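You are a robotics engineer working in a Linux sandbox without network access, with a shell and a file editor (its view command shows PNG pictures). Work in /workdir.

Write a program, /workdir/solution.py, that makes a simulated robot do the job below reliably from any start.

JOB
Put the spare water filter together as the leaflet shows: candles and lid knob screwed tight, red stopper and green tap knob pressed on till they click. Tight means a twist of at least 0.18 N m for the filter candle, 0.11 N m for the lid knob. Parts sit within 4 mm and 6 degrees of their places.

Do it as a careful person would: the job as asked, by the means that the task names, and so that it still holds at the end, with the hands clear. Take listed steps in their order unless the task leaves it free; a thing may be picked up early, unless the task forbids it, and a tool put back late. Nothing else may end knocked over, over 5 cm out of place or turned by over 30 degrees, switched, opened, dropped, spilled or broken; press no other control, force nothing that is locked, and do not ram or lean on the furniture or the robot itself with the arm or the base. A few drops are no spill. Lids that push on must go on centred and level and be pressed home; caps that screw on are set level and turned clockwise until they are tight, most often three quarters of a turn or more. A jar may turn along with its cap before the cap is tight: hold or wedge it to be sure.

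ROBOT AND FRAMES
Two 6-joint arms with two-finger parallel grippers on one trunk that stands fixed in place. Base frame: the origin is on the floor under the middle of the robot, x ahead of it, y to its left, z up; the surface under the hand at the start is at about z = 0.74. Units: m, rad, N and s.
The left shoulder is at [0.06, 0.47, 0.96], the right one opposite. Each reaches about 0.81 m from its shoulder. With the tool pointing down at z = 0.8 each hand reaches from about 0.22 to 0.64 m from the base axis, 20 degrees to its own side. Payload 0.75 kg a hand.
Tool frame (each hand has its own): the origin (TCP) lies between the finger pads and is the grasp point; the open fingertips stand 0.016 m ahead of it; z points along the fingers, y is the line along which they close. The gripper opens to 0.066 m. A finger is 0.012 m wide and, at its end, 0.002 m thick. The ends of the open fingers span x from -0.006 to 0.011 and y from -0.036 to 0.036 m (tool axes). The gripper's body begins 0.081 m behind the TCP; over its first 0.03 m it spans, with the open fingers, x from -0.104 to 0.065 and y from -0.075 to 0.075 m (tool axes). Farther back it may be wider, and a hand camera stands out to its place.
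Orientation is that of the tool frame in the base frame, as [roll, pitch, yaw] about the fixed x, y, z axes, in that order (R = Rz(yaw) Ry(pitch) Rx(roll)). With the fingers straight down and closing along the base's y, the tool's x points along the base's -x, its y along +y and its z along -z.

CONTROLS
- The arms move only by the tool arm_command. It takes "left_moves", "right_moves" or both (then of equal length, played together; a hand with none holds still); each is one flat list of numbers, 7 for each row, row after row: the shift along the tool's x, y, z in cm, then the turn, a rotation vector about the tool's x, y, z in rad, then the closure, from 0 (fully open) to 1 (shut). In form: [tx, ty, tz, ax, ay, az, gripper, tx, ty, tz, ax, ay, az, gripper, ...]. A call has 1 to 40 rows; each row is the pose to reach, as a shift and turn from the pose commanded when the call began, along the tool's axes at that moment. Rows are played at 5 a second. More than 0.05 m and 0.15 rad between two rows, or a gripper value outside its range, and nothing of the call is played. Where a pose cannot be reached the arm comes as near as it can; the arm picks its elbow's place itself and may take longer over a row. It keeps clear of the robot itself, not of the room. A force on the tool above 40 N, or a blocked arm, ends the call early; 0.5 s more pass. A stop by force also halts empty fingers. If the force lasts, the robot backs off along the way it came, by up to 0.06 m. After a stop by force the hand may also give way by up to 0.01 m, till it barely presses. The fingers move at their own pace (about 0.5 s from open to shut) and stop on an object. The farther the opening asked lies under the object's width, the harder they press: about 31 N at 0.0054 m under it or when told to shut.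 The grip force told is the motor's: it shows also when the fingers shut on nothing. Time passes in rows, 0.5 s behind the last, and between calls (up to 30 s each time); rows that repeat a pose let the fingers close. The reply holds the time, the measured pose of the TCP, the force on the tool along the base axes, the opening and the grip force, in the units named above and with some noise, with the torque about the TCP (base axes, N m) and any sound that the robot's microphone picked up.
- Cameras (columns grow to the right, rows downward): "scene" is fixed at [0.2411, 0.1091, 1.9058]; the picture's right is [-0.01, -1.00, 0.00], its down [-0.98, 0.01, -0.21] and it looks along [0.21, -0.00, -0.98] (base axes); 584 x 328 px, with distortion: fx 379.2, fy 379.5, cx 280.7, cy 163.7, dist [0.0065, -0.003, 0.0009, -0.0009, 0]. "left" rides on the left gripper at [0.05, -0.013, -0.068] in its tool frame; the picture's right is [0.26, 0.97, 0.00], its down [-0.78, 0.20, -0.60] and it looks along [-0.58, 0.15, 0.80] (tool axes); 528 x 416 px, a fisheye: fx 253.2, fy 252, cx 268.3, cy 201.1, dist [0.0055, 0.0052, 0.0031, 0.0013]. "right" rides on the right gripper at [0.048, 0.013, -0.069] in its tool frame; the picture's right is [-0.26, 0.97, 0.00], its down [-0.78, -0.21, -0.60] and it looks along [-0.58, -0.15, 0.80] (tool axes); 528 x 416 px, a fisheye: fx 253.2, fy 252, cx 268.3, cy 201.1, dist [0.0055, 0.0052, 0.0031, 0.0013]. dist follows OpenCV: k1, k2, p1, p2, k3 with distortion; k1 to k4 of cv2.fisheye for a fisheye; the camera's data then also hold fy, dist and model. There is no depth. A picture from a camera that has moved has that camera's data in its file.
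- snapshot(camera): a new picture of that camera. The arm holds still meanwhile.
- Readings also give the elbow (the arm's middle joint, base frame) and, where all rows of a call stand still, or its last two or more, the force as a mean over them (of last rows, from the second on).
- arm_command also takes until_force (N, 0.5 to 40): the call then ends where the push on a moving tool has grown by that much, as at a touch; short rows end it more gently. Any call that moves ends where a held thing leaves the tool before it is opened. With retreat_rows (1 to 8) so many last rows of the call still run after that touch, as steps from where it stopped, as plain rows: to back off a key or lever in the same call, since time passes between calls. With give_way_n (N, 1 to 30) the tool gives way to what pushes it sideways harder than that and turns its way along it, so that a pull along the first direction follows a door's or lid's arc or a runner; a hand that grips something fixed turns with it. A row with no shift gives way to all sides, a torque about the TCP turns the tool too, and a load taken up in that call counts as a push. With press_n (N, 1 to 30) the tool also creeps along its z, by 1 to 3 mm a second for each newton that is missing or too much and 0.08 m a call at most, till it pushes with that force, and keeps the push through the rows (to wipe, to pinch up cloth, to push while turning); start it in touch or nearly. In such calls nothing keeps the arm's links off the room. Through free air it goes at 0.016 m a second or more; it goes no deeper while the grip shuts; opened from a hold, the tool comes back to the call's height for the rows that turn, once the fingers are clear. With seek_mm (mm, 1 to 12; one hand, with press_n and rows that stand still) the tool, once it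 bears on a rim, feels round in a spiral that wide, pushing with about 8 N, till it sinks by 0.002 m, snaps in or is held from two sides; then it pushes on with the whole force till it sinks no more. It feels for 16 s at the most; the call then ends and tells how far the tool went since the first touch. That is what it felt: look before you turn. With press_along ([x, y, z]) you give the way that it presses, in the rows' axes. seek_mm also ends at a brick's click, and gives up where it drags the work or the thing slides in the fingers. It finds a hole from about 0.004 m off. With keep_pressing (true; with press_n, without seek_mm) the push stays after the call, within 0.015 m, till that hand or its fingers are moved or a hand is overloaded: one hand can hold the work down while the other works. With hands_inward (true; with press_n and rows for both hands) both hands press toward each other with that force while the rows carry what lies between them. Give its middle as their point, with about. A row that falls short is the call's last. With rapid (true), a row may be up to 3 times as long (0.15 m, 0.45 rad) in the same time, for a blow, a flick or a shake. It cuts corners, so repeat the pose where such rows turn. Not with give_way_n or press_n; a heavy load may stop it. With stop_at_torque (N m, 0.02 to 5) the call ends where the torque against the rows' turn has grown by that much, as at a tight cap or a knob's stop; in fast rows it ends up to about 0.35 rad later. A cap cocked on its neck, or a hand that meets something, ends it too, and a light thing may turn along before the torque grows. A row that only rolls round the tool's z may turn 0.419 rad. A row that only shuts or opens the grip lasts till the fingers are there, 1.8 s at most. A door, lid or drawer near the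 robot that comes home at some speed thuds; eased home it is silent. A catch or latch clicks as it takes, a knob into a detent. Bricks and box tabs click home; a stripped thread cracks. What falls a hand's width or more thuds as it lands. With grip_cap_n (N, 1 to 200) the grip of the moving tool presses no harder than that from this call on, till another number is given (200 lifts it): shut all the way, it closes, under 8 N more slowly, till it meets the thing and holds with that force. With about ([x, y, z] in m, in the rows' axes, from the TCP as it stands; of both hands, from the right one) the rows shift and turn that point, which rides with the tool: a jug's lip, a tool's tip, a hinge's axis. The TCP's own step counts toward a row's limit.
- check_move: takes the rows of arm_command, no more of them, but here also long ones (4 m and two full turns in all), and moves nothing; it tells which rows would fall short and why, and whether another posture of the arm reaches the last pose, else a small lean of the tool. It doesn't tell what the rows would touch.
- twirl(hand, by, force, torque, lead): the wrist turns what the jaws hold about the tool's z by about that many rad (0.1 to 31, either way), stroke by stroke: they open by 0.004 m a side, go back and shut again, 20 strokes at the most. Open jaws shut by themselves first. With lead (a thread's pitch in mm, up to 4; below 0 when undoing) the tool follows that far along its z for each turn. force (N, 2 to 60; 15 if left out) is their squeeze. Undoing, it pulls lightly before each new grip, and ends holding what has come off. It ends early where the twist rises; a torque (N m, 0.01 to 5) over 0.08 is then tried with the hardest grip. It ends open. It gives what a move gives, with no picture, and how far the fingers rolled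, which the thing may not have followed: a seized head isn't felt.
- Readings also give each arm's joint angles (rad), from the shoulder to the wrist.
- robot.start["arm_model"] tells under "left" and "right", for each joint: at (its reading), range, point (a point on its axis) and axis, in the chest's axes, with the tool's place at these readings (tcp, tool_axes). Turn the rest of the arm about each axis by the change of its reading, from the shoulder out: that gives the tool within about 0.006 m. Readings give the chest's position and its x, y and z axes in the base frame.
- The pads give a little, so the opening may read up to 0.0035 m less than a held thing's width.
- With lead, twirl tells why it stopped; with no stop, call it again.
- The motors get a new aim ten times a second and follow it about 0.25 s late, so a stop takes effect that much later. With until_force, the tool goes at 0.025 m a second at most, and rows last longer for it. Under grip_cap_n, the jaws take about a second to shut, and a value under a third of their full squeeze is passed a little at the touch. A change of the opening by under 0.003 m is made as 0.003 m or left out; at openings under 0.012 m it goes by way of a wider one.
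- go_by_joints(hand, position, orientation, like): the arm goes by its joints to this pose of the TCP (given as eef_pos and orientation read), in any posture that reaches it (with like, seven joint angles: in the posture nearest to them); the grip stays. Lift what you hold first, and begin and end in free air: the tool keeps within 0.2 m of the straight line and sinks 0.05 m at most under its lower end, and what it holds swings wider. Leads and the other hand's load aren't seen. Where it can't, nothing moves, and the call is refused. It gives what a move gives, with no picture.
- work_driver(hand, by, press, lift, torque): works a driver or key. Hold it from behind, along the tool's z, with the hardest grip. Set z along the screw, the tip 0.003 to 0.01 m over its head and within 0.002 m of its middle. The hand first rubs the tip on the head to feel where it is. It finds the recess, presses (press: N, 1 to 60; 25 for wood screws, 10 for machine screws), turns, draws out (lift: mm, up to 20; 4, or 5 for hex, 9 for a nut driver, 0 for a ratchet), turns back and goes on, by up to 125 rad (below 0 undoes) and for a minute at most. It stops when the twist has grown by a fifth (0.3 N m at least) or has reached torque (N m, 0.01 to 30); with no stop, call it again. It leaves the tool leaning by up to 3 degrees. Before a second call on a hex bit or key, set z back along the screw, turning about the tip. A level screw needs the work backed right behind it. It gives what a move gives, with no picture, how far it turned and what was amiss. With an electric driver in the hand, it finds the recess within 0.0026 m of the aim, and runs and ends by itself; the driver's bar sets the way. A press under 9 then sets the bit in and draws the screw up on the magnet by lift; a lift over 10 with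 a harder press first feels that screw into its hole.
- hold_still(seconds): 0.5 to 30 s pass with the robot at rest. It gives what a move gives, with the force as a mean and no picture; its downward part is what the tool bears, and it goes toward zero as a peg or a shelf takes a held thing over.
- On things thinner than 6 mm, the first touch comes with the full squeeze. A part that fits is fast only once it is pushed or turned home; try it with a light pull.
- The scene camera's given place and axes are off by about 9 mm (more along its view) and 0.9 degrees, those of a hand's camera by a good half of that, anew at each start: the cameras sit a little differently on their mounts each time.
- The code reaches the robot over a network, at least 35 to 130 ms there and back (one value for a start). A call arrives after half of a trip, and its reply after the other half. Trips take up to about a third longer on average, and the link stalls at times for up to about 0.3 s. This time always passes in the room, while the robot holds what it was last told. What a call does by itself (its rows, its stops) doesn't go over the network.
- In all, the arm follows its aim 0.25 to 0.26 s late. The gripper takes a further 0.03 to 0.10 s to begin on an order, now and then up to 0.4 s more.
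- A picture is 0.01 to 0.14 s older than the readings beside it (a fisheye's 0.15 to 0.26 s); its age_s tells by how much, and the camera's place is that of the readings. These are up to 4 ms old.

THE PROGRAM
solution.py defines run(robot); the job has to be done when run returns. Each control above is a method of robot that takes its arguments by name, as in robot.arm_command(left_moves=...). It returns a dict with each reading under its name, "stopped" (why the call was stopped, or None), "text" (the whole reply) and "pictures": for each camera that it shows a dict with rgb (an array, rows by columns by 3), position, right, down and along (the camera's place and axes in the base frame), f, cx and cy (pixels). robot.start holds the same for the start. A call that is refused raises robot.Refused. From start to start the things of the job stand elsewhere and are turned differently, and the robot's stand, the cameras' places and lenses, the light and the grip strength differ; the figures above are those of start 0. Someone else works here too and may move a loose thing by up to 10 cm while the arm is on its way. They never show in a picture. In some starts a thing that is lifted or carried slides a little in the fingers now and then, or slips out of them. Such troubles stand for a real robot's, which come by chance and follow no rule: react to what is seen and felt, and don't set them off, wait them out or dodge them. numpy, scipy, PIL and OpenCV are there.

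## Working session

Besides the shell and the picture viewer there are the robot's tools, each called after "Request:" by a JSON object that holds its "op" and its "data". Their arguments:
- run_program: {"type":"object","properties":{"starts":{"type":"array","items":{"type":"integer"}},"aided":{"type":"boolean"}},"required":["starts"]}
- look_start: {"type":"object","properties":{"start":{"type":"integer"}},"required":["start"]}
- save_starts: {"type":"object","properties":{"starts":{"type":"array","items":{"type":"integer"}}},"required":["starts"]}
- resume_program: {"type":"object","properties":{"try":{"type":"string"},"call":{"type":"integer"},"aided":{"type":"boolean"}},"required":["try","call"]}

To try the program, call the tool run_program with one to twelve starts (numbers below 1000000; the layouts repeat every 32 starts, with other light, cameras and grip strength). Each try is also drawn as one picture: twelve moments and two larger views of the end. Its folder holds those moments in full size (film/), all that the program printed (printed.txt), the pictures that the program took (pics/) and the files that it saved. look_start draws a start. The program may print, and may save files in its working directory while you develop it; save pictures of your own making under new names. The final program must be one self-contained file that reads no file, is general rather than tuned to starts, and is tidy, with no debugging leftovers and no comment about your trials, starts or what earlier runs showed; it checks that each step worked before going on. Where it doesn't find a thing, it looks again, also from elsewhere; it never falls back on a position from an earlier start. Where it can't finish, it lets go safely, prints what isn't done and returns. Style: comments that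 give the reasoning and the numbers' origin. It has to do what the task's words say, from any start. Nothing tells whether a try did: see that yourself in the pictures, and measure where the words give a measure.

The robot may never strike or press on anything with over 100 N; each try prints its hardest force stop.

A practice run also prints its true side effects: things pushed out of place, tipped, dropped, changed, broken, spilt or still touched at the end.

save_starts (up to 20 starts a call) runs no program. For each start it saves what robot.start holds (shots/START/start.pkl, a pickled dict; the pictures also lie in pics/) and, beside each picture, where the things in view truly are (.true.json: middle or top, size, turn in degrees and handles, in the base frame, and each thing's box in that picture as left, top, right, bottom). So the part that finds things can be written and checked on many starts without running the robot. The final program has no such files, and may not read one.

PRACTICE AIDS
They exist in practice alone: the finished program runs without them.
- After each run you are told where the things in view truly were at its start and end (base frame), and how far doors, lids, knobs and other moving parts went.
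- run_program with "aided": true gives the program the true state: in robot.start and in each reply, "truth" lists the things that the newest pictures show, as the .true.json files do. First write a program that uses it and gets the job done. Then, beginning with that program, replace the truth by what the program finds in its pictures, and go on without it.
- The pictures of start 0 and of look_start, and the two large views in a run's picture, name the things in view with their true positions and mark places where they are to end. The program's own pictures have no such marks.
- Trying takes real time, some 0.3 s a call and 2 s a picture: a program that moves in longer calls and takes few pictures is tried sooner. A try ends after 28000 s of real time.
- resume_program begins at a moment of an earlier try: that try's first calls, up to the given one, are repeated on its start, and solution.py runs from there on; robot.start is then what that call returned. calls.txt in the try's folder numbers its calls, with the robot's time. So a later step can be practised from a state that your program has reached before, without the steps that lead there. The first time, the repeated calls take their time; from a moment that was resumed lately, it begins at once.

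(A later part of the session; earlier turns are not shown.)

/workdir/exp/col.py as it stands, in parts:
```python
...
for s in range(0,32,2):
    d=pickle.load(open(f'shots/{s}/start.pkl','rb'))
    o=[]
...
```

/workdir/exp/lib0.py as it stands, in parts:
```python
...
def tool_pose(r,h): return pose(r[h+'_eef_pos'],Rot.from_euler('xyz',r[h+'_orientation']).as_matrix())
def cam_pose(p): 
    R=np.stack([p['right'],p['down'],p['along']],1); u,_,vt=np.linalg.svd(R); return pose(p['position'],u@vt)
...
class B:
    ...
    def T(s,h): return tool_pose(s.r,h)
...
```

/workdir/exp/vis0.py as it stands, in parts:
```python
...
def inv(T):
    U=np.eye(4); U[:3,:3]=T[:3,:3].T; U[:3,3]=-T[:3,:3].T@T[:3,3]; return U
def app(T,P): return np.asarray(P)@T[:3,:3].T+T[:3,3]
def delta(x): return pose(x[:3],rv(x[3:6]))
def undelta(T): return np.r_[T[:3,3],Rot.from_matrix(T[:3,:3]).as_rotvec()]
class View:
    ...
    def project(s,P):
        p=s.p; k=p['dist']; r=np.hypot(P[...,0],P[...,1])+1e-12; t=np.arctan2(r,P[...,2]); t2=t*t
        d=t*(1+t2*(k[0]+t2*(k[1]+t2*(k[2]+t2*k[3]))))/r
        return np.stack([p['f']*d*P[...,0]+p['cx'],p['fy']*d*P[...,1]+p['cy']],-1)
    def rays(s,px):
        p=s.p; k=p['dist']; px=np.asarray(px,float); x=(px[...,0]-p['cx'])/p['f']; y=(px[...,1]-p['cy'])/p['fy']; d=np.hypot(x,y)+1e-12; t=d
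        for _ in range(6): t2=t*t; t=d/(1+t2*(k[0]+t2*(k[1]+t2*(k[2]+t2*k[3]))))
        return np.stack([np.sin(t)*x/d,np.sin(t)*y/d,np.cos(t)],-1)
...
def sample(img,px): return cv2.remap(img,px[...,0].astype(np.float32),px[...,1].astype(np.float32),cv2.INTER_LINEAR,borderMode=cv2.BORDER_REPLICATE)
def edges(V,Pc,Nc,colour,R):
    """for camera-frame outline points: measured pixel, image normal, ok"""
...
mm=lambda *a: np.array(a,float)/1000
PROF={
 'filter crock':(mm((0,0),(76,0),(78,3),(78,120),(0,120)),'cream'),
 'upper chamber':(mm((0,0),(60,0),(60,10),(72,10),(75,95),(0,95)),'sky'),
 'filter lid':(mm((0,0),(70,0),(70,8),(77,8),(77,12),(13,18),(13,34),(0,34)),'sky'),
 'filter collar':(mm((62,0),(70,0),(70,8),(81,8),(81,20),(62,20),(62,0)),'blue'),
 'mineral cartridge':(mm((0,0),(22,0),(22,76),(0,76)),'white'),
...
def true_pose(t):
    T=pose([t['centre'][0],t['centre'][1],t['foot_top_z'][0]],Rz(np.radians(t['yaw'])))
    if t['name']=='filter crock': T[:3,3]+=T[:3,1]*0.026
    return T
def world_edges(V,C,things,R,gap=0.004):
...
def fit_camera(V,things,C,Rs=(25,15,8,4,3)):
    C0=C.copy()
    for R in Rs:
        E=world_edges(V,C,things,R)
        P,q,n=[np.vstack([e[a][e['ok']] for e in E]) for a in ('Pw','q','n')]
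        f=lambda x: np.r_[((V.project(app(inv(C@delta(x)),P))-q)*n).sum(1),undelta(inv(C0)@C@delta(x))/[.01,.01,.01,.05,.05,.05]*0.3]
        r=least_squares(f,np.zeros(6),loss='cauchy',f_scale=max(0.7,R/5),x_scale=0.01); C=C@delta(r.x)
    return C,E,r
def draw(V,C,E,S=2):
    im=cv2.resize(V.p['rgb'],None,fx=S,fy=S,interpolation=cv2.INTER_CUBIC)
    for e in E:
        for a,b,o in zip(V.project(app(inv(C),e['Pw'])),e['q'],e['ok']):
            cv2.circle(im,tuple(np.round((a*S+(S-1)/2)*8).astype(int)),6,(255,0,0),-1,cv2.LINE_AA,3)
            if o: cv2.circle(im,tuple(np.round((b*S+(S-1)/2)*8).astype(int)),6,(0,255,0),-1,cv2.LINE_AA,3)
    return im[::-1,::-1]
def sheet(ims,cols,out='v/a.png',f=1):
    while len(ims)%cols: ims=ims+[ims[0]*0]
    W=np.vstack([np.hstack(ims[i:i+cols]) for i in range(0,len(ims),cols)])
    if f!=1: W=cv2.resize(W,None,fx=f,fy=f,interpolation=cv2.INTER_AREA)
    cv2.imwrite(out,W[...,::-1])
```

View /workdir/v/a.png

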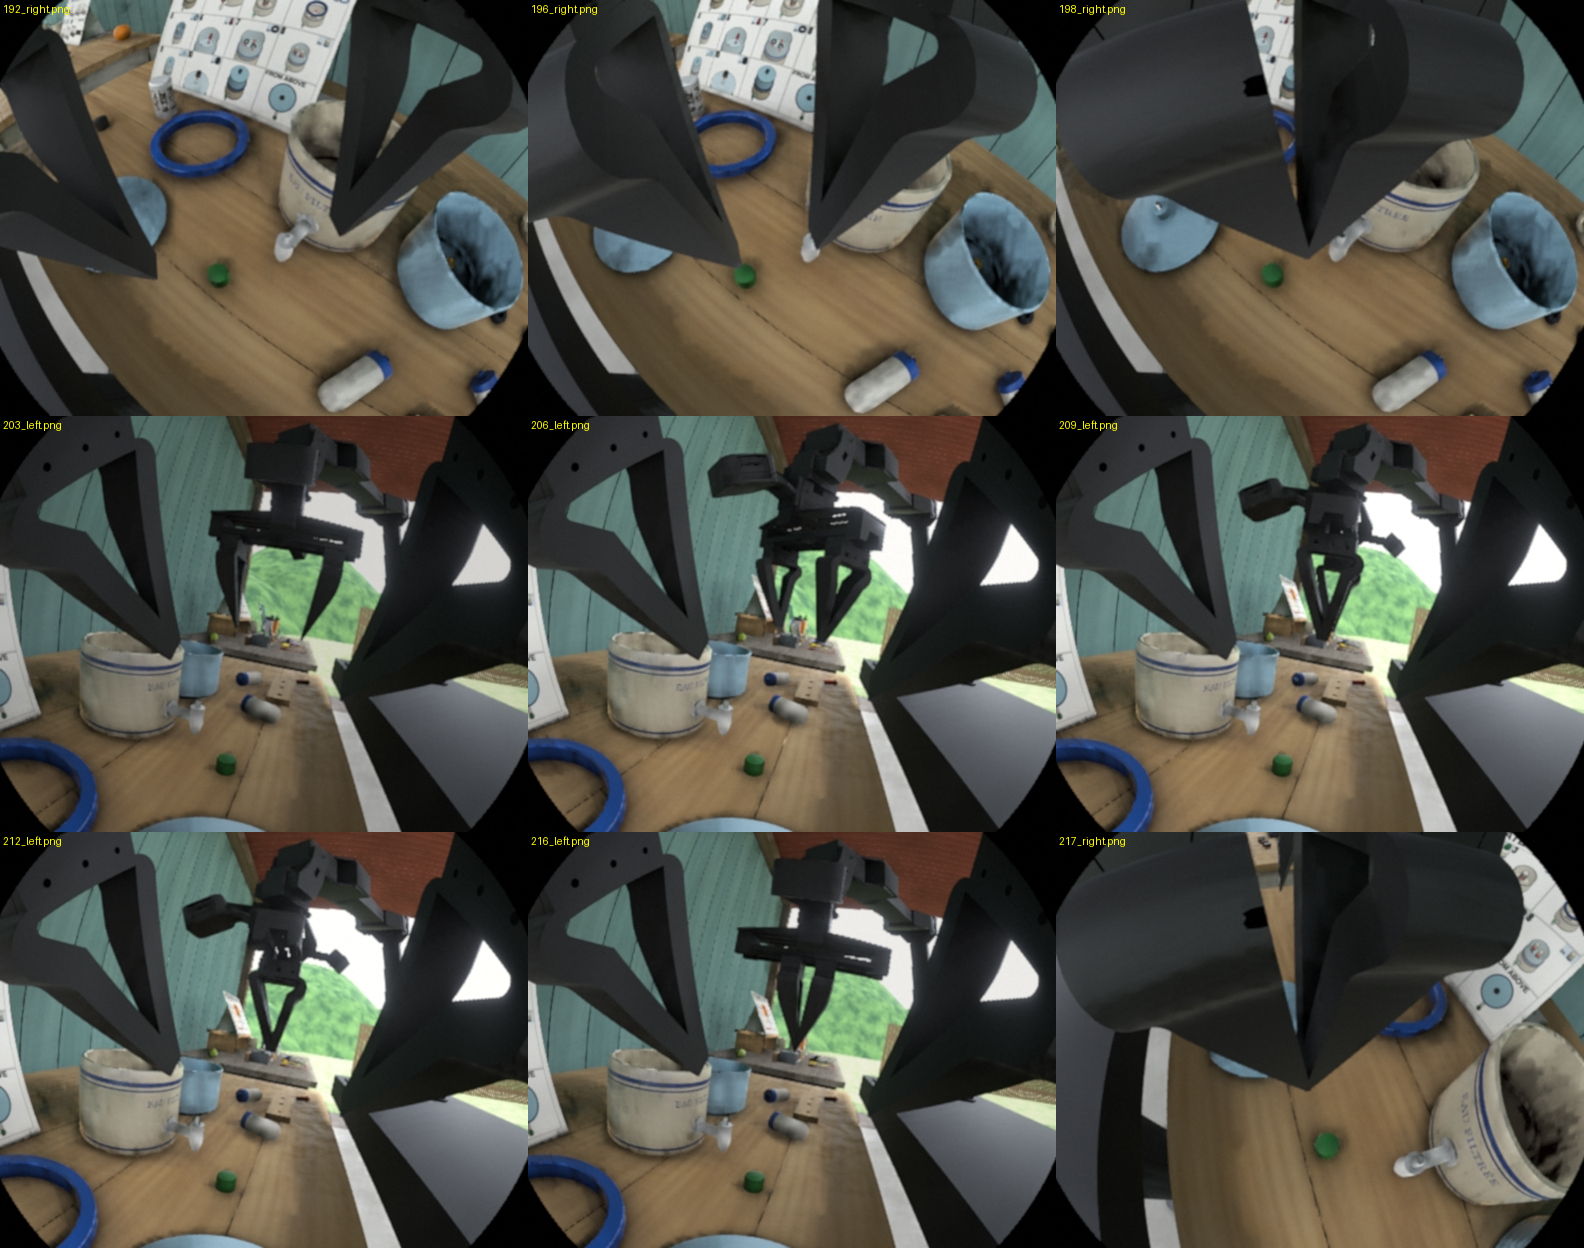

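```bash
cd /workdir; cat >> exp/vis0.py <<'E'
MOUNT={}
def finger_sections(F,width,side,n=3):
    z=np.interp(np.arange(0,len(F)-1+1e-9,1/n),np.arange(len(F)),F[:,0]); G=np.stack([np.interp(-z,-F[:,0],F[:,k]) for k in range(5)],1)
    return np.stack([np.c_[G[:,a],side*(G[:,b]+width/2),G[:,0]] for a,b in ((1,3),(2,3),(2,4),(1,4))],1)
def finger_mask(V,X,F,width):
    m=np.zeros(V.l.shape,np.uint8); Xi=inv(X)
    for side in (1,-1):
        S=finger_sections(F,width,side); f=np.linspace(0,1,4,endpoint=False)[:,None,None,None]
        ring=(S*(1-f)+np.roll(S,-1,1)*f).transpose(1,2,0,3).reshape(len(S),-1,3); px=np.round(V.project(app(Xi,ring))*16).astype(np.int32)
        for a,b in zip(px[:-1],px[1:]):
            for k in range(len(a)): cv2.fillConvexPoly(m,cv2.convexHull(np.array([a[k],a[k-1],b[k],b[k-1]])),1,8,4)
    return m
def finger_edges(F,width):
    P=[];D=[]
    for side in (1,-1):
        S=finger_sections(F,width,side,6)
        P.append(((S[1:]+S[:-1])/2).reshape(-1,3)); D.append((S[1:]-S[:-1]).reshape(-1,3))
        f=np.linspace(0.2,0.8,5)[:,None]; P.append(S[0,0]*(1-f)+S[0,1]*f); D.append(np.tile(S[0,1]-S[0,0],(5,1)))
    return np.vstack(P),np.vstack(D)
E
cat > exp/t2.py <<'E'
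exec(open('exp/lib0.py').read()); exec(open('exp/vis0.py').read())
L=pickle.load(open('runs/006_start8/log.pkl','rb'))
S=[(L[i-1][-1] if L[i-1][0]!='snap' else L[i-2][-1],e[2]['pictures'][e[1]]) for i,e in enumerate(L) if e[0]=='snap'][-15:]
X=inv(tool_pose(S[0][0],'right'))@cam_pose(S[0][1]); print(X,[s[0]['right_grip_width'] for s in S[:4]])
def tri(obs,side):
    A=[];B=[]
    for k,(x,y) in obs:
        V=View(S[k][1]); d=X[:3,:3]@V.rays([527-x,415-y]); o=X[:3,3]-[0,side*S[k][0]['right_grip_width']/2,0]
        M=np.eye(3)-np.outer(d,d); A.append(M);B.append(M@o)
    return np.linalg.lstsq(np.vstack(A),np.hstack(B),rcond=None)[0]*1000
print(tri([(0,(157,279)),(2,(213,265)),(3,(252,258))],1),tri([(0,(155,255)),(2,(210,243))],1))
print(tri([(0,(339,235)),(2,(289,249)),(3,(254,257))],-1),tri([(0,(330,212)),(2,(281,226))],-1))
print('notch in',tri([(0,(431,126)),(2,(372,134)),(3,(285,143))],-1),'notch out',tri([(2,(431,134)),(3,(388,142))],-1))
print('hump out',tri([(2,(508,62)),(3,(468,76))],-1),'hump in',tri([(0,(513,85)),(2,(448,75)),(3,(352,75))],-1))
print('base',tri([(0,(351,22)),(2,(293,12))],-1))
E
python3 exp/t2.py
```

```text
[[-0.2556 -0.7764 -0.5761  0.0476]
 [ 0.9668 -0.205  -0.1526  0.0121]
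 [ 0.0003 -0.5959  0.803  -0.0698]
 [ 0.      0.      0.      1.    ]] [0.066, 0.0459, 0.0261, 0.0]
[10.3442  4.5912  6.0087] [2.1964 4.2028 4.5021]
[8.7696 3.6267 8.8095] [0.568  4.6001 5.0171]
notch in [ 19.2754  -0.1134 -46.9851] notch out [ 19.2205 -19.8741 -44.8675]
hump out [ 32.3948 -11.0024 -66.049 ] hump in [ 29.6269  -0.7066 -63.0068]
base [-26.7491  -4.5    -58.255 ]
```

```bash
cd /workdir; cat >> exp/vis0.py <<'E'
def finger_obs(V,X,F,width,R):
    P,D=finger_edges(F,width); Xi=inv(X); Pc=app(Xi,P); Dc=D@Xi[:3,:3].T; N=np.cross(Dc,Pc); N/=np.linalg.norm(N,axis=1)[:,None]
    m=finger_mask(V,X,F,width).astype(np.float32); d=np.linalg.norm(Pc,axis=1)[:,None]
    a=sample(m,V.project(Pc+N*d*0.01)[None])[0]; b=sample(m,V.project(Pc-N*d*0.01)[None])[0]
    idx=np.where(abs(a-b)>0.9)[0]; N=N*np.sign(b-a)[:,None]
    q,n,ok=edges(V,Pc[idx],N[idx],'black',R)
    return idx,q,n,ok
E
cat > exp/t3.py <<'E'
exec(open('exp/lib0.py').read()); exec(open('exp/vis0.py').read())
F=mm((14,-6,6,0,2),(0,-9,11,0.5,7),(-20,-15,16,1,14),(-45,-22,20,2,19),(-52,-24,27,2,20),(-60,-26,31,3,20),(-68,-26,31,3,20),(-81,-26,20,3,20))
G=[] # (V,X0,width,group)
groups={}
for s in range(32):
    d=pickle.load(open(f'shots/{s}/start.pkl','rb'))
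    for h in ('left','right'):
        V=View(d['pictures'][h]); X=inv(tool_pose(d,h))@V.C; groups[s,h]=[X,X.copy()]; G.append((V,d[h+'_grip_width'],(s,h)))
for s in (8,4,27):
    L=pickle.load(open(f'runs/006_start{s}/log.pkl','rb'))
    S=[(L[i-1][-1] if L[i-1][0]!='snap' else L[i-2][-1],e[2]['pictures'][e[1]]) for i,e in enumerate(L) if e[0]=='snap'][-15:]
    for k in (0,1,2,3,6,14): G.append((View(S[k][1]),S[k][0]['right_grip_width'],(s,'right')))
for h in ('left','right'):
    A=np.array([undelta(groups[s,h][0]) for s in range(32)]); print(h,A.mean(0),A.std(0))
keys=list(groups)
for it,R in enumerate((25,20,12,8,6,4,3,3)):
    nF=F.size; H=np.zeros((nF+6*len(keys),)*2); g=np.zeros(len(H)); allr=[]
    for V,w,key in G:
        X=groups[key][1]; idx,q,n,ok=finger_obs(V,X,F,w,R); idx,q,n=idx[ok],q[ok],n[ok]
        f=lambda F,X: ((V.project(app(inv(X),finger_edges(F,w)[0][idx]))-q)*n).sum(1)
        r=f(F,X); J=np.zeros((len(r),nF+6)); allr.append(r)
        if it>0:
          for k in range(nF):
            if k%5==0 and k>0: continue
            F2=F.copy(); F2.flat[k]+=1e-5; J[:,k]=(f(F2,X)-r)/1e-5
        for k in range(6): J[:,nF+k]=(f(F,X@delta(np.eye(6)[k]*1e-5))-r)/1e-5
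        W=1/(1+(r/max(0.7,R/5))**2); ii=np.r_[np.arange(nF),nF+6*keys.index(key)+np.arange(6)]
        H[np.ix_(ii,ii)]+=J.T@(J*W[:,None]); g[ii]+=J.T@(W*r)
    for j,key in enumerate(keys):
        ii=nF+6*j+np.arange(6); w=1/np.array([.003]*3+[.005]*3)**2; H[ii,ii]+=w; g[ii]+=w*undelta(inv(groups[key][0])@groups[key][1])
    H[np.arange(nF),np.arange(nF)]+=1/0.002**2
    x=-np.linalg.solve(H,g); F=F+x[:nF].reshape(F.shape)
    for j,key in enumerate(keys): groups[key][1]=groups[key][1]@delta(x[nF+6*j:nF+6*j+6])
    print(it,len(np.hstack(allr)),np.median(abs(np.hstack(allr))))
print((F*1000).round(1))
for h in ('left','right'):
    A=np.array([undelta(inv(groups[s,h][0])@groups[s,h][1]) for s in range(32)]); print(h,A.mean(0),A.std(0))
pickle.dump((F,groups),open('exp/finger.pkl','wb'))
ims=[]
for V,w,key in [G[k] for k in (0,7,65,66,67,74)]:
    X=groups[key][1]; idx,q,n,ok=finger_obs(V,X,F,w,3)
    ims.append(draw(V,X,[dict(Pw=finger_edges(F,w)[0][idx],q=q,ok=ok)]))
sheet(ims,3,f=0.55)
E
time python3 exp/t3.py
```

```text
left [ 0.0479 -0.0127 -0.0701 -0.5434 -0.4182  1.264 ] [0.0008 0.0006 0.0004 0.0014 0.0013 0.0011]
right [ 0.0479  0.0127 -0.0697 -0.4477 -0.5826  1.759 ] [0.0006 0.0003 0.0004 0.001  0.0014 0.0012]
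0 8133 8.454820698066468
1 7875 4.440607513300599
2 7222 1.899519434141906
3 7228 1.0955101518160975
4 7609 0.7929808715403444
5 8202 0.5981890910257253
6 8733 0.45234837623849555
7 8917 0.39233196739473747
[[ 12.5  -0.8   9.4  -0.1  -0.1]
 [  0.   -5.1  11.7   1.    1. ]
 [-20.  -11.9  15.4   2.7  13.9]
 [-45.  -20.3  20.5   4.9  23.6]
 [-52.  -23.   28.2   5.6  23.8]
 [-60.  -23.7  27.1   6.1  25.2]
 [-68.  -16.9  18.6   7.   25.8]
 [-81.  -20.6  23.2   7.3  27.5]]
left [ 0.0017  0.0014 -0.0019 -0.0005  0.0014 -0.0025] [0.003  0.0024 0.005  0.0036 0.0035 0.0051]
right [-0.0001  0.002  -0.0019  0.0006  0.0015  0.004 ] [0.0024 0.0021 0.0056 0.0043 0.003  0.0047]
real	0m7.757s
user	0m7.214s
sys	0m0.719s
```

View /workdir/v/a.png

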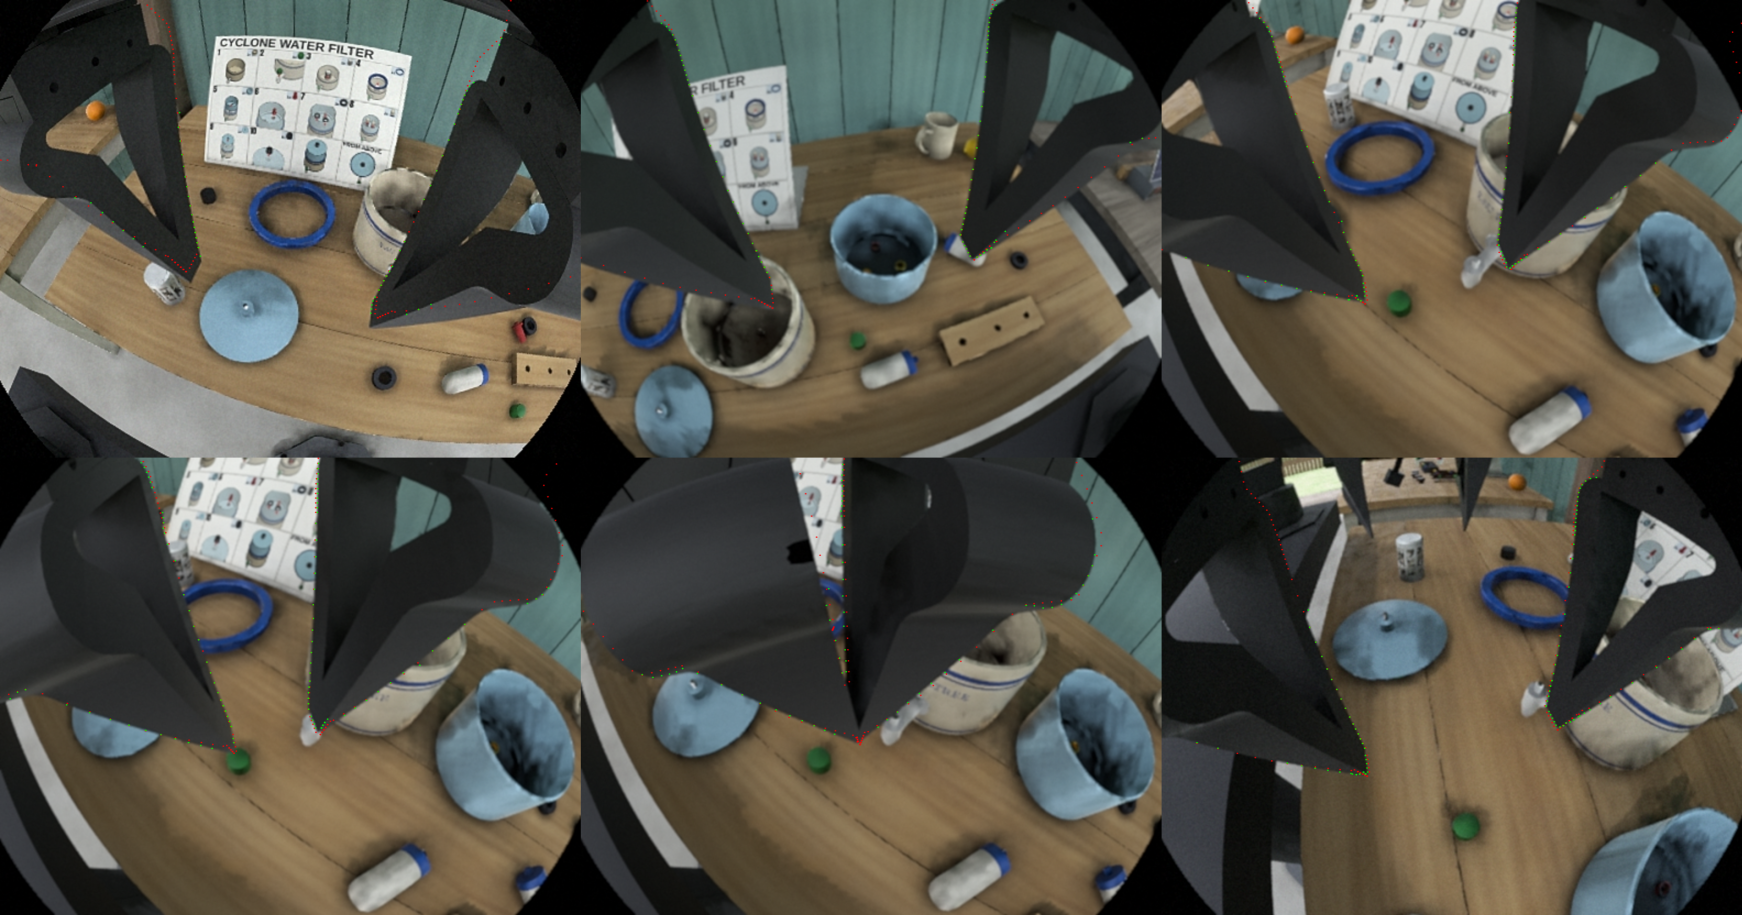

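```bash
cd /workdir; python3 - <<'E'
s=open('exp/vis0.py').read()
s=s.replace("             'red':","             'finger':lambda: mn(sg((4.6-l)/0.2),sg((v+0.16)/0.08),sg((u+0.2)/0.06),sg((0.25-v)/0.08)),\n             'red':")
s=s.replace("Pc[idx],N[idx],'black',R","Pc[idx],N[idx],'finger',R")
open('exp/vis0.py','w').write(s)
s=open('exp/t3.py').read()
s=s.replace("F=mm((14,-6,6,0,2),(0,-9,11,0.5,7),(-20,-15,16,1,14),(-45,-22,20,2,19),(-52,-24,27,2,20),(-60,-26,31,3,20),(-68,-26,31,3,20),(-81,-26,20,3,20))","F=mm((12.5,-0.8,9.4,0,1.5),(0,-5,11.7,1,7),(-20,-12,15.4,2.7,15),(-45,-20.3,20.5,4.9,23.6),(-52,-23,28,5.6,24),(-60,-24,28,6,25),(-68,-20,24,7,26),(-81,-20,20,7,27))")
s=s.replace("(25,20,12,8,6,4,3,3)","(30,25,20,12,12,8,6,4,3,3,3)").replace("if it>0:","if it>1:")
s=s.replace("/1e-5\n        for k in range(6)","/1e-5\n        for k in range(6)").replace("[.003]*3+[.005]*3","[.003]*3+[.007]*3")
s=s.replace("pickle.dump(","print([ (k,(undelta(inv(groups[k][0])@groups[k][1])*1000).round(1)) for k in keys if k[0] in (8,4,27)])\npickle.dump(")
open('exp/t3.py','w').write(s)
E
python3 exp/t3.py | tail -14
```

```text
8 10554 0.26794994168031117
9 10759 0.25199141141068315
10 10758 0.23067551987993326
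[[  9.7  -0.6   9.3  -0.   -0.1]
 [  0.   -4.3  12.7   1.    1.1]
 [-20.  -10.6  15.5   2.5  13.4]
 [-45.  -19.4  21.3   4.9  21.6]
 [-52.  -21.8  28.1   5.5  24.1]
 [-60.  -24.6  29.    6.3  24.4]
 [-68.  -16.6  18.2   7.   27.1]
 [-81.  -18.2  26.9   7.5  41.1]]
left [ 0.0014  0.0033 -0.0042 -0.0009  0.0043 -0.0028] [0.0032 0.0036 0.005  0.0048 0.0043 0.005 ]
right [-0.      0.0034 -0.0041  0.0004 -0.0007  0.0046] [0.0024 0.0031 0.0058 0.0055 0.0047 0.0058]
[((4, 'left'), array([ -1.6,   3. , -11.9,  -7.9,   0.6, -14.6])), ((4, 'right'), array([ 4.5,  4.5,  0.3,  3.5, 11.5, -2.4])), ((8, 'left'), array([-2.3,  2.3, -2.7, -5.8, 10.6, -1.1])), ((8, 'right'), array([-4.6,  0.8,  3.3, 10.7, -1.8,  2. ])), ((27, 'left'), array([ -2.6,   1.3,  -8.1,   1. ,   1.8, -10.7])), ((27, 'right'), array([ 0.5,  0.6, -2. ,  5.9,  5. , -1. ]))]
```

```bash
cd /workdir; python3 - <<'E'
s=open('exp/t3.py').read()
import re
s=re.sub(r"F=mm\(.*\n","F=mm((15.5,-0.6,9.3,0,1.8),(5,-4.3,11.7,1,6),(-15,-10.6,15.4,2.5,13.5),(-40,-19.4,21,4.9,21.5),(-47,-22,28,5.6,23.5),(-55,-24.6,29,6.3,24.4),(-63,-20,22,7,26),(-81,-20,20,7,27))\nF0=F.copy()\n",s,1)
s=s.replace("if k%5==0 and k>0: continue","if k>=30: continue").replace("W=1/(1+(r/max(0.7,R/5))**2)","W=0.3/(1+(r/max(0.7,R/5))**2)")
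s=s.replace("H[np.arange(nF),np.arange(nF)]+=1/0.002**2","""H[np.arange(nF),np.arange(nF)]+=1/0.0007**2; g[:nF]+=(F-F0).ravel()/0.0007**2
    A=np.array([undelta(inv(groups[k][0])@groups[k][1]) for k in keys])
    for k in range(6):
        ii=nF+6*np.arange(len(keys))+k; H[np.ix_(ii,ii)]+=1e7; g[ii]+=1e7*A[:,k].sum()""")
open('exp/t3.py','w').write(s)
E
python3 exp/t3.py | tail -14
```

```text
8 9566 0.35415887264634677
9 9560 0.318790442761126
10 9555 0.29262811749117035
[[ 15.1  -0.8   9.4  -0.1  -0.4]
 [  5.2  -4.7  12.    1.1   3.3]
 [-14.9 -10.7  15.5   2.4  13.4]
 [-38.6 -19.1  20.6   4.7  22.5]
 [-46.8 -21.9  28.1   5.4  23.7]
 [-53.4 -24.3  28.7   6.1  24.3]
 [-63.  -20.   22.    7.   26. ]
 [-81.  -20.   20.    7.   27. ]]
left [ 0.0003 -0.0004 -0.0001 -0.0004  0.0006 -0.0026] [0.0071 0.0037 0.0055 0.0039 0.0038 0.0045]
right [-0.0003  0.0004  0.0001  0.0004 -0.0006  0.0026] [0.0023 0.0029 0.0053 0.0042 0.0039 0.0047]
[((4, 'left'), array([ -1.5,   0.1,  -7.5,  -5.3,  -0.7, -13.1])), ((4, 'right'), array([ 4.4,  1.4,  4.8,  4. , 12.3, -2.8])), ((8, 'left'), array([-1.8, -0.8,  1.8, -4.4,  4.6,  0.3])), ((8, 'right'), array([-4.7, -2.4,  8. , 10.7, -0.8,  1.3])), ((27, 'left'), array([-2.2, -1.9, -3.5,  0.1, -2.2, -9.3])), ((27, 'right'), array([ 0.4, -2.6,  2.6,  5.6,  6.2, -1.8]))]<stdin>:3: DeprecationWarning: 'count' is passed as positional argument
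```

View /workdir/v/a.png

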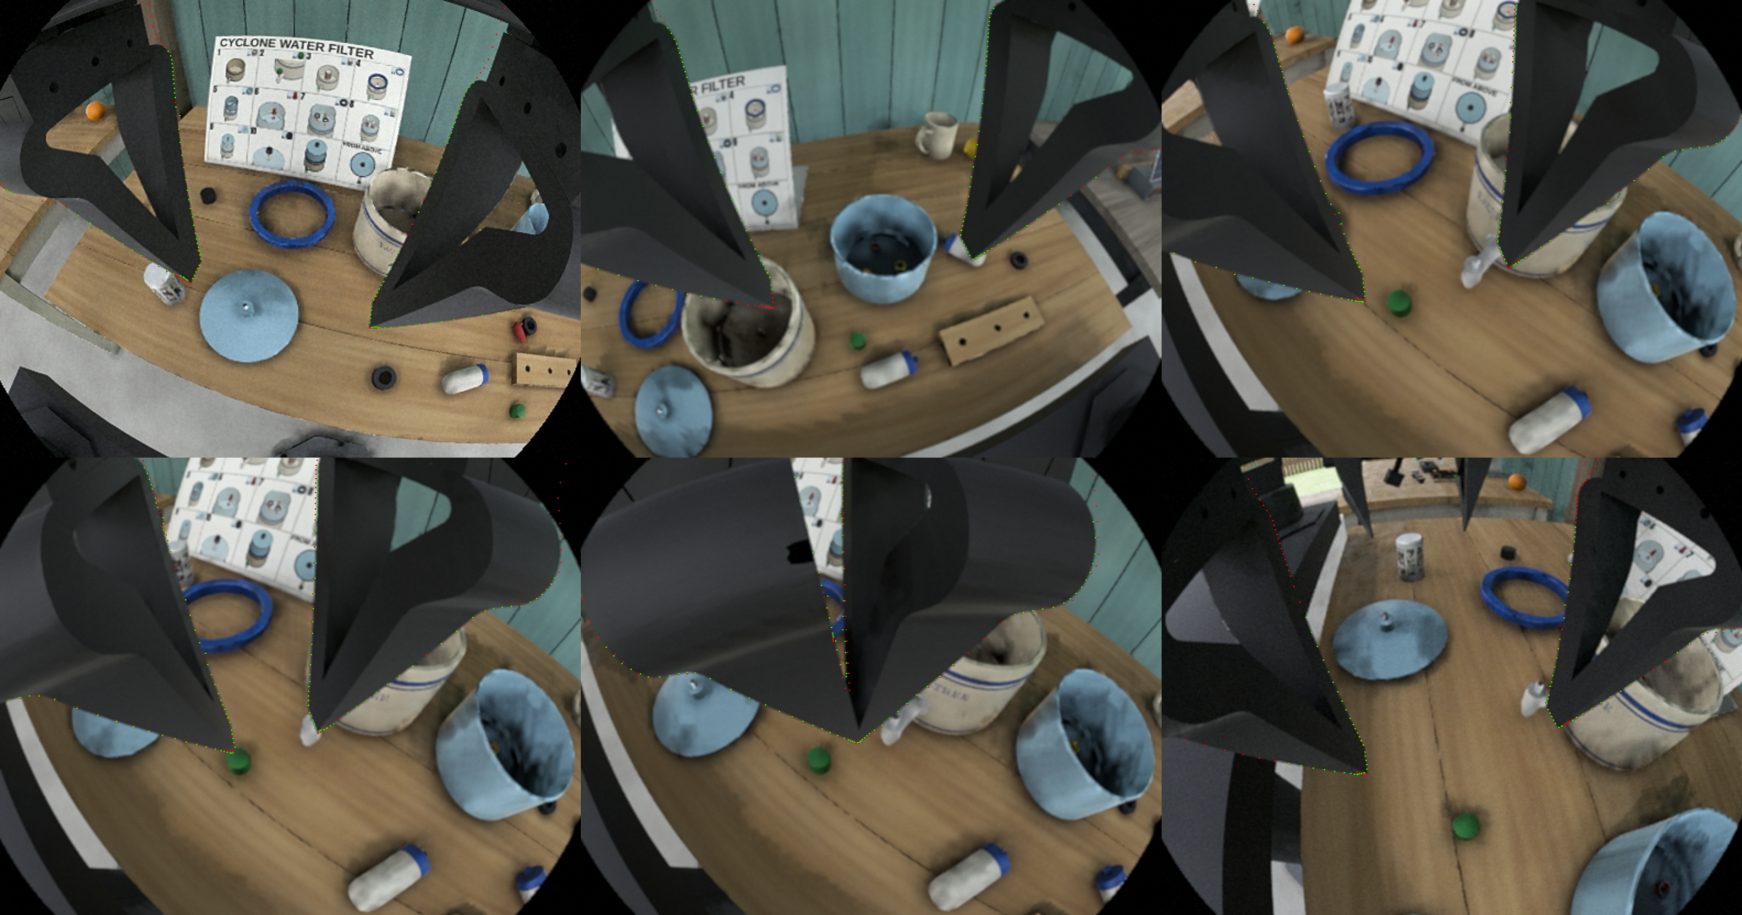

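```bash
cd /workdir; cat >> exp/vis0.py <<'E'
FING=mm((15.1,-0.8,9.4,-0.1,0),(5.2,-4.7,12,1.1,3.5),(-14.9,-10.7,15.5,2.4,13.4),(-38.6,-19.1,20.6,4.7,22.5),(-46.8,-21.9,28.1,5.4,23.7),(-53.4,-24.3,28.7,6.1,24.3),(-63,-20,22,7,26),(-81,-20,20,7,27))
def load_views(run):
    L=pickle.load(open(f'runs/{run}/log.pkl','rb')); out=[]; r=L[0][1]; prev=r
    for i,e in enumerate(L):
        if e[0]=='snap': out.append(dict(i=i,h=e[1],p=e[2]['pictures'][e[1]],r=r,prev=prev))
        else: prev=r; r=e[-1]
    return L,out
def jac(V,Pc,n):
    p0=V.project(Pc); return np.stack([((V.project(Pc+e*1e-6)-p0)*n).sum(1)/1e-6 for e in np.eye(3)],1),p0
E
cat > exp/t4.py <<'E'
exec(open('exp/lib0.py').read()); exec(open('exp/vis0.py').read())
_,groups=pickle.load(open('exp/finger.pkl','rb'))
PROF['filter collar']=(mm((66,0),(71,0),(71,8),(81,8),(81,20),(66,20),(66,0)),'blue')
PROF['upper chamber']=(mm((0,0),(62,0),(62,10),(73,10),(75,92),(76,92.1),(76,95),(0,95)),'sky')
PROF['filter lid']=(mm((0,0),(68,0),(68,8),(77,8),(77,12),(13,18),(0,18)),'sky')
views=[];things={};T0={}
for s in (8,4,27):
    L,vs=load_views(f'006_start{s}')
    things[s]=[(t['name'],true_pose(t)) for t in L[0][1]['truth'] if t['name'] in PROF]; T0[s]=[T.copy() for n,T in things[s]]
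    for v in vs[:68]:
        V=View(v['p']); X0,X=groups[s,v['h']]; V.mask=cv2.dilate(finger_mask(V,X,FING,0.066),np.ones((9,9),np.uint8)).astype(np.float32)
        C,E,r=fit_camera(V,things[s],V.C@inv(X0)@X); v.update(s=s,C=C,C0=V.C,mask=V.mask.astype(np.uint8)); views.append(v)
names=list(PROF); off=np.cumsum([0]+[PROF[n][0].size for n in names]); nP=off[-1]; P0=np.hstack([PROF[n][0].ravel() for n in names])
to={};k=nP
for s in things: to[s]=k; k+=2*len(things[s])
nT=k
for it in range(5):
    H=np.zeros((nT+6*len(views),)*2); g=np.zeros(len(H)); stats={}
    for j,v in enumerate(views):
        V=View(v['p']); V.mask=v['mask'].astype(np.float32); C=v['C']; s=v['s']; rs=[]
        for e in world_edges(V,C,things[s],3):
            ok=e['ok']; 
            if ok.sum()==0: continue
            Pc=app(inv(C),e['Pw'][ok]); J,p0=jac(V,Pc,e['n'][ok]); r=((p0-e['q'][ok])*e['n'][ok]).sum(1); Jw=J@C[:3,:3].T; T=things[s][e['k']][1]; Jo=Jw@T[:3,:3]
            prof=PROF[e['name']][0]; I=e['I'][ok]; i0=np.floor(I).astype(int); f=I-i0; rad=e['P'][ok]*[1,1,0]; rad/=np.linalg.norm(rad,axis=1)[:,None]
            A=np.zeros((len(r),len(prof)+1,2)); d=np.c_[(Jo*rad).sum(1),Jo[:,2]]; rows=np.arange(len(r)); A[rows,i0]+=d*(1-f[:,None]); A[rows,i0+1]+=d*f[:,None]; A=A[:,:-1]
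            if np.allclose(prof[0],prof[-1]): A[:,0]+=A[:,-1]; A[:,-1]=0
            M=np.c_[A.reshape(len(r),-1),Jw[:,:2],-J,np.cross(J,Pc)]; ni=names.index(e['name'])
            ii=np.r_[off[ni]:off[ni+1],to[s]+2*e['k']+np.arange(2),nT+6*j+np.arange(6)]; W=0.5/(1+(r/0.5)**2)
            H[np.ix_(ii,ii)]+=M.T@(M*W[:,None]); g[ii]+=M.T@(W*r); stats.setdefault(e['name'],[]).append(r); rs.append(r)
        ii=nT+6*j+np.arange(6); v['H']=H[np.ix_(ii,ii)].copy(); H[ii,ii]+=1/0.02**2; v['n']=sum(map(len,rs)); v['res']=np.median(abs(np.hstack(rs))) if rs else 9
    Pn=np.hstack([PROF[n][0].ravel() for n in names]); H[np.arange(nP),np.arange(nP)]+=1/0.0005**2; g[:nP]+=(Pn-P0)/0.0005**2*0.2
    for s in things:
        for k,(n,T) in enumerate(things[s]):
            ii=to[s]+2*k+np.arange(2); H[ii,ii]+=1/0.0001**2; g[ii]+=(T-T0[s][k])[:2,3]/0.0001**2
    x=-np.linalg.solve(H,g)
    for ni,n in enumerate(names):
        p=PROF[n][0]; cl=np.allclose(p[0],p[-1]); p+=x[off[ni]:off[ni+1]].reshape(-1,2)
        if cl: p[-1]=p[0]
    for s in things:
        for k,(n,T) in enumerate(things[s]): T[:2,3]+=x[to[s]+2*k:to[s]+2*k+2]
    for j,v in enumerate(views): v['C']=v['C']@delta(x[nT+6*j:nT+6*j+6])
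    print(it,{n:(len(np.hstack(r)),round(float(np.median(abs(np.hstack(r)))),2)) for n,r in stats.items()})
for n in names: print(n,(PROF[n][0]*1000).round(1).tolist())
print([(v['s'],v['i'],v['n'],round(v['res'],2)) for v in views if v['res']>0.35 or v['n']<80])
pickle.dump((views,things,PROF),open('exp/ba.pkl','wb'))
E
time python3 exp/t4.py
```

```text
0 {'filter crock': (9619, 0.52), 'mineral cartridge': (3249, 0.44), 'filter collar': (13502, 0.25), 'upper chamber': (9211, 0.48), 'filter lid': (8927, 0.23), 'tap knob': (2401, 0.52), 'lid knob': (1303, 0.69), 'candle seal': (2546, 0.38)}
1 {'filter crock': (9498, 0.33), 'mineral cartridge': (3238, 0.39), 'filter collar': (13503, 0.19), 'upper chamber': (9229, 0.32), 'filter lid': (8958, 0.13), 'tap knob': (2359, 0.29), 'lid knob': (1285, 0.32), 'candle seal': (2553, 0.23)}
2 {'filter crock': (9464, 0.3), 'mineral cartridge': (3226, 0.38), 'filter collar': (13517, 0.19), 'upper chamber': (9202, 0.27), 'filter lid': (8980, 0.11), 'tap knob': (2288, 0.23), 'lid knob': (1279, 0.23), 'candle seal': (2564, 0.2)}
3 {'filter crock': (9438, 0.29), 'mineral cartridge': (3216, 0.38), 'filter collar': (13504, 0.19), 'upper chamber': (9168, 0.26), 'filter lid': (8980, 0.11), 'tap knob': (2273, 0.22), 'lid knob': (1279, 0.2), 'candle seal': (2575, 0.2)}
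4 {'filter crock': (9420, 0.29), 'mineral cartridge': (3215, 0.38), 'filter collar': (13494, 0.2), 'upper chamber': (9150, 0.25), 'filter lid': (8996, 0.11), 'tap knob': (2272, 0.21), 'lid knob': (1277, 0.2), 'candle seal': (2576, 0.2)}
filter crock [[0.0, 0.0], [74.4, 2.0], [77.8, 5.3], [78.0, 119.0], [0.0, 120.0]]
upper chamber [[0.0, 0.0], [61.9, 0.5], [62.0, 10.0], [75.0, 11.7], [75.4, 92.0], [76.6, 90.6], [75.7, 95.0], [0.0, 95.0]]
filter lid [[0.0, 0.0], [67.6, 0.8], [68.0, 8.0], [77.1, 9.2], [76.9, 10.3], [13.0, 18.0], [0.0, 18.0]]
filter collar [[66.4, -1.0], [70.9, 0.4], [71.0, 8.0], [79.5, 7.1], [80.8, 19.5], [66.1, 19.6], [66.4, -1.0]]
mineral cartridge [[0.0, 0.0], [21.8, 0.5], [21.5, 74.8], [0.0, 76.0]]
candle seal [[9.9, -0.0], [18.4, 1.1], [18.3, 9.1], [9.6, 10.5], [9.9, -0.0]]
tap knob [[0.0, 0.0], [12.0, 1.2], [11.4, 17.8], [0.0, 20.0]]
lid knob [[0.0, 0.0], [15.4, 1.1], [15.1, 20.1], [0.0, 22.0]]
[(8, 88, 210, np.float64(0.39)), (27, 116, 55, np.float64(1.04))]
real	0m47.678s
user	0m47.411s
sys	0m0.460s
```

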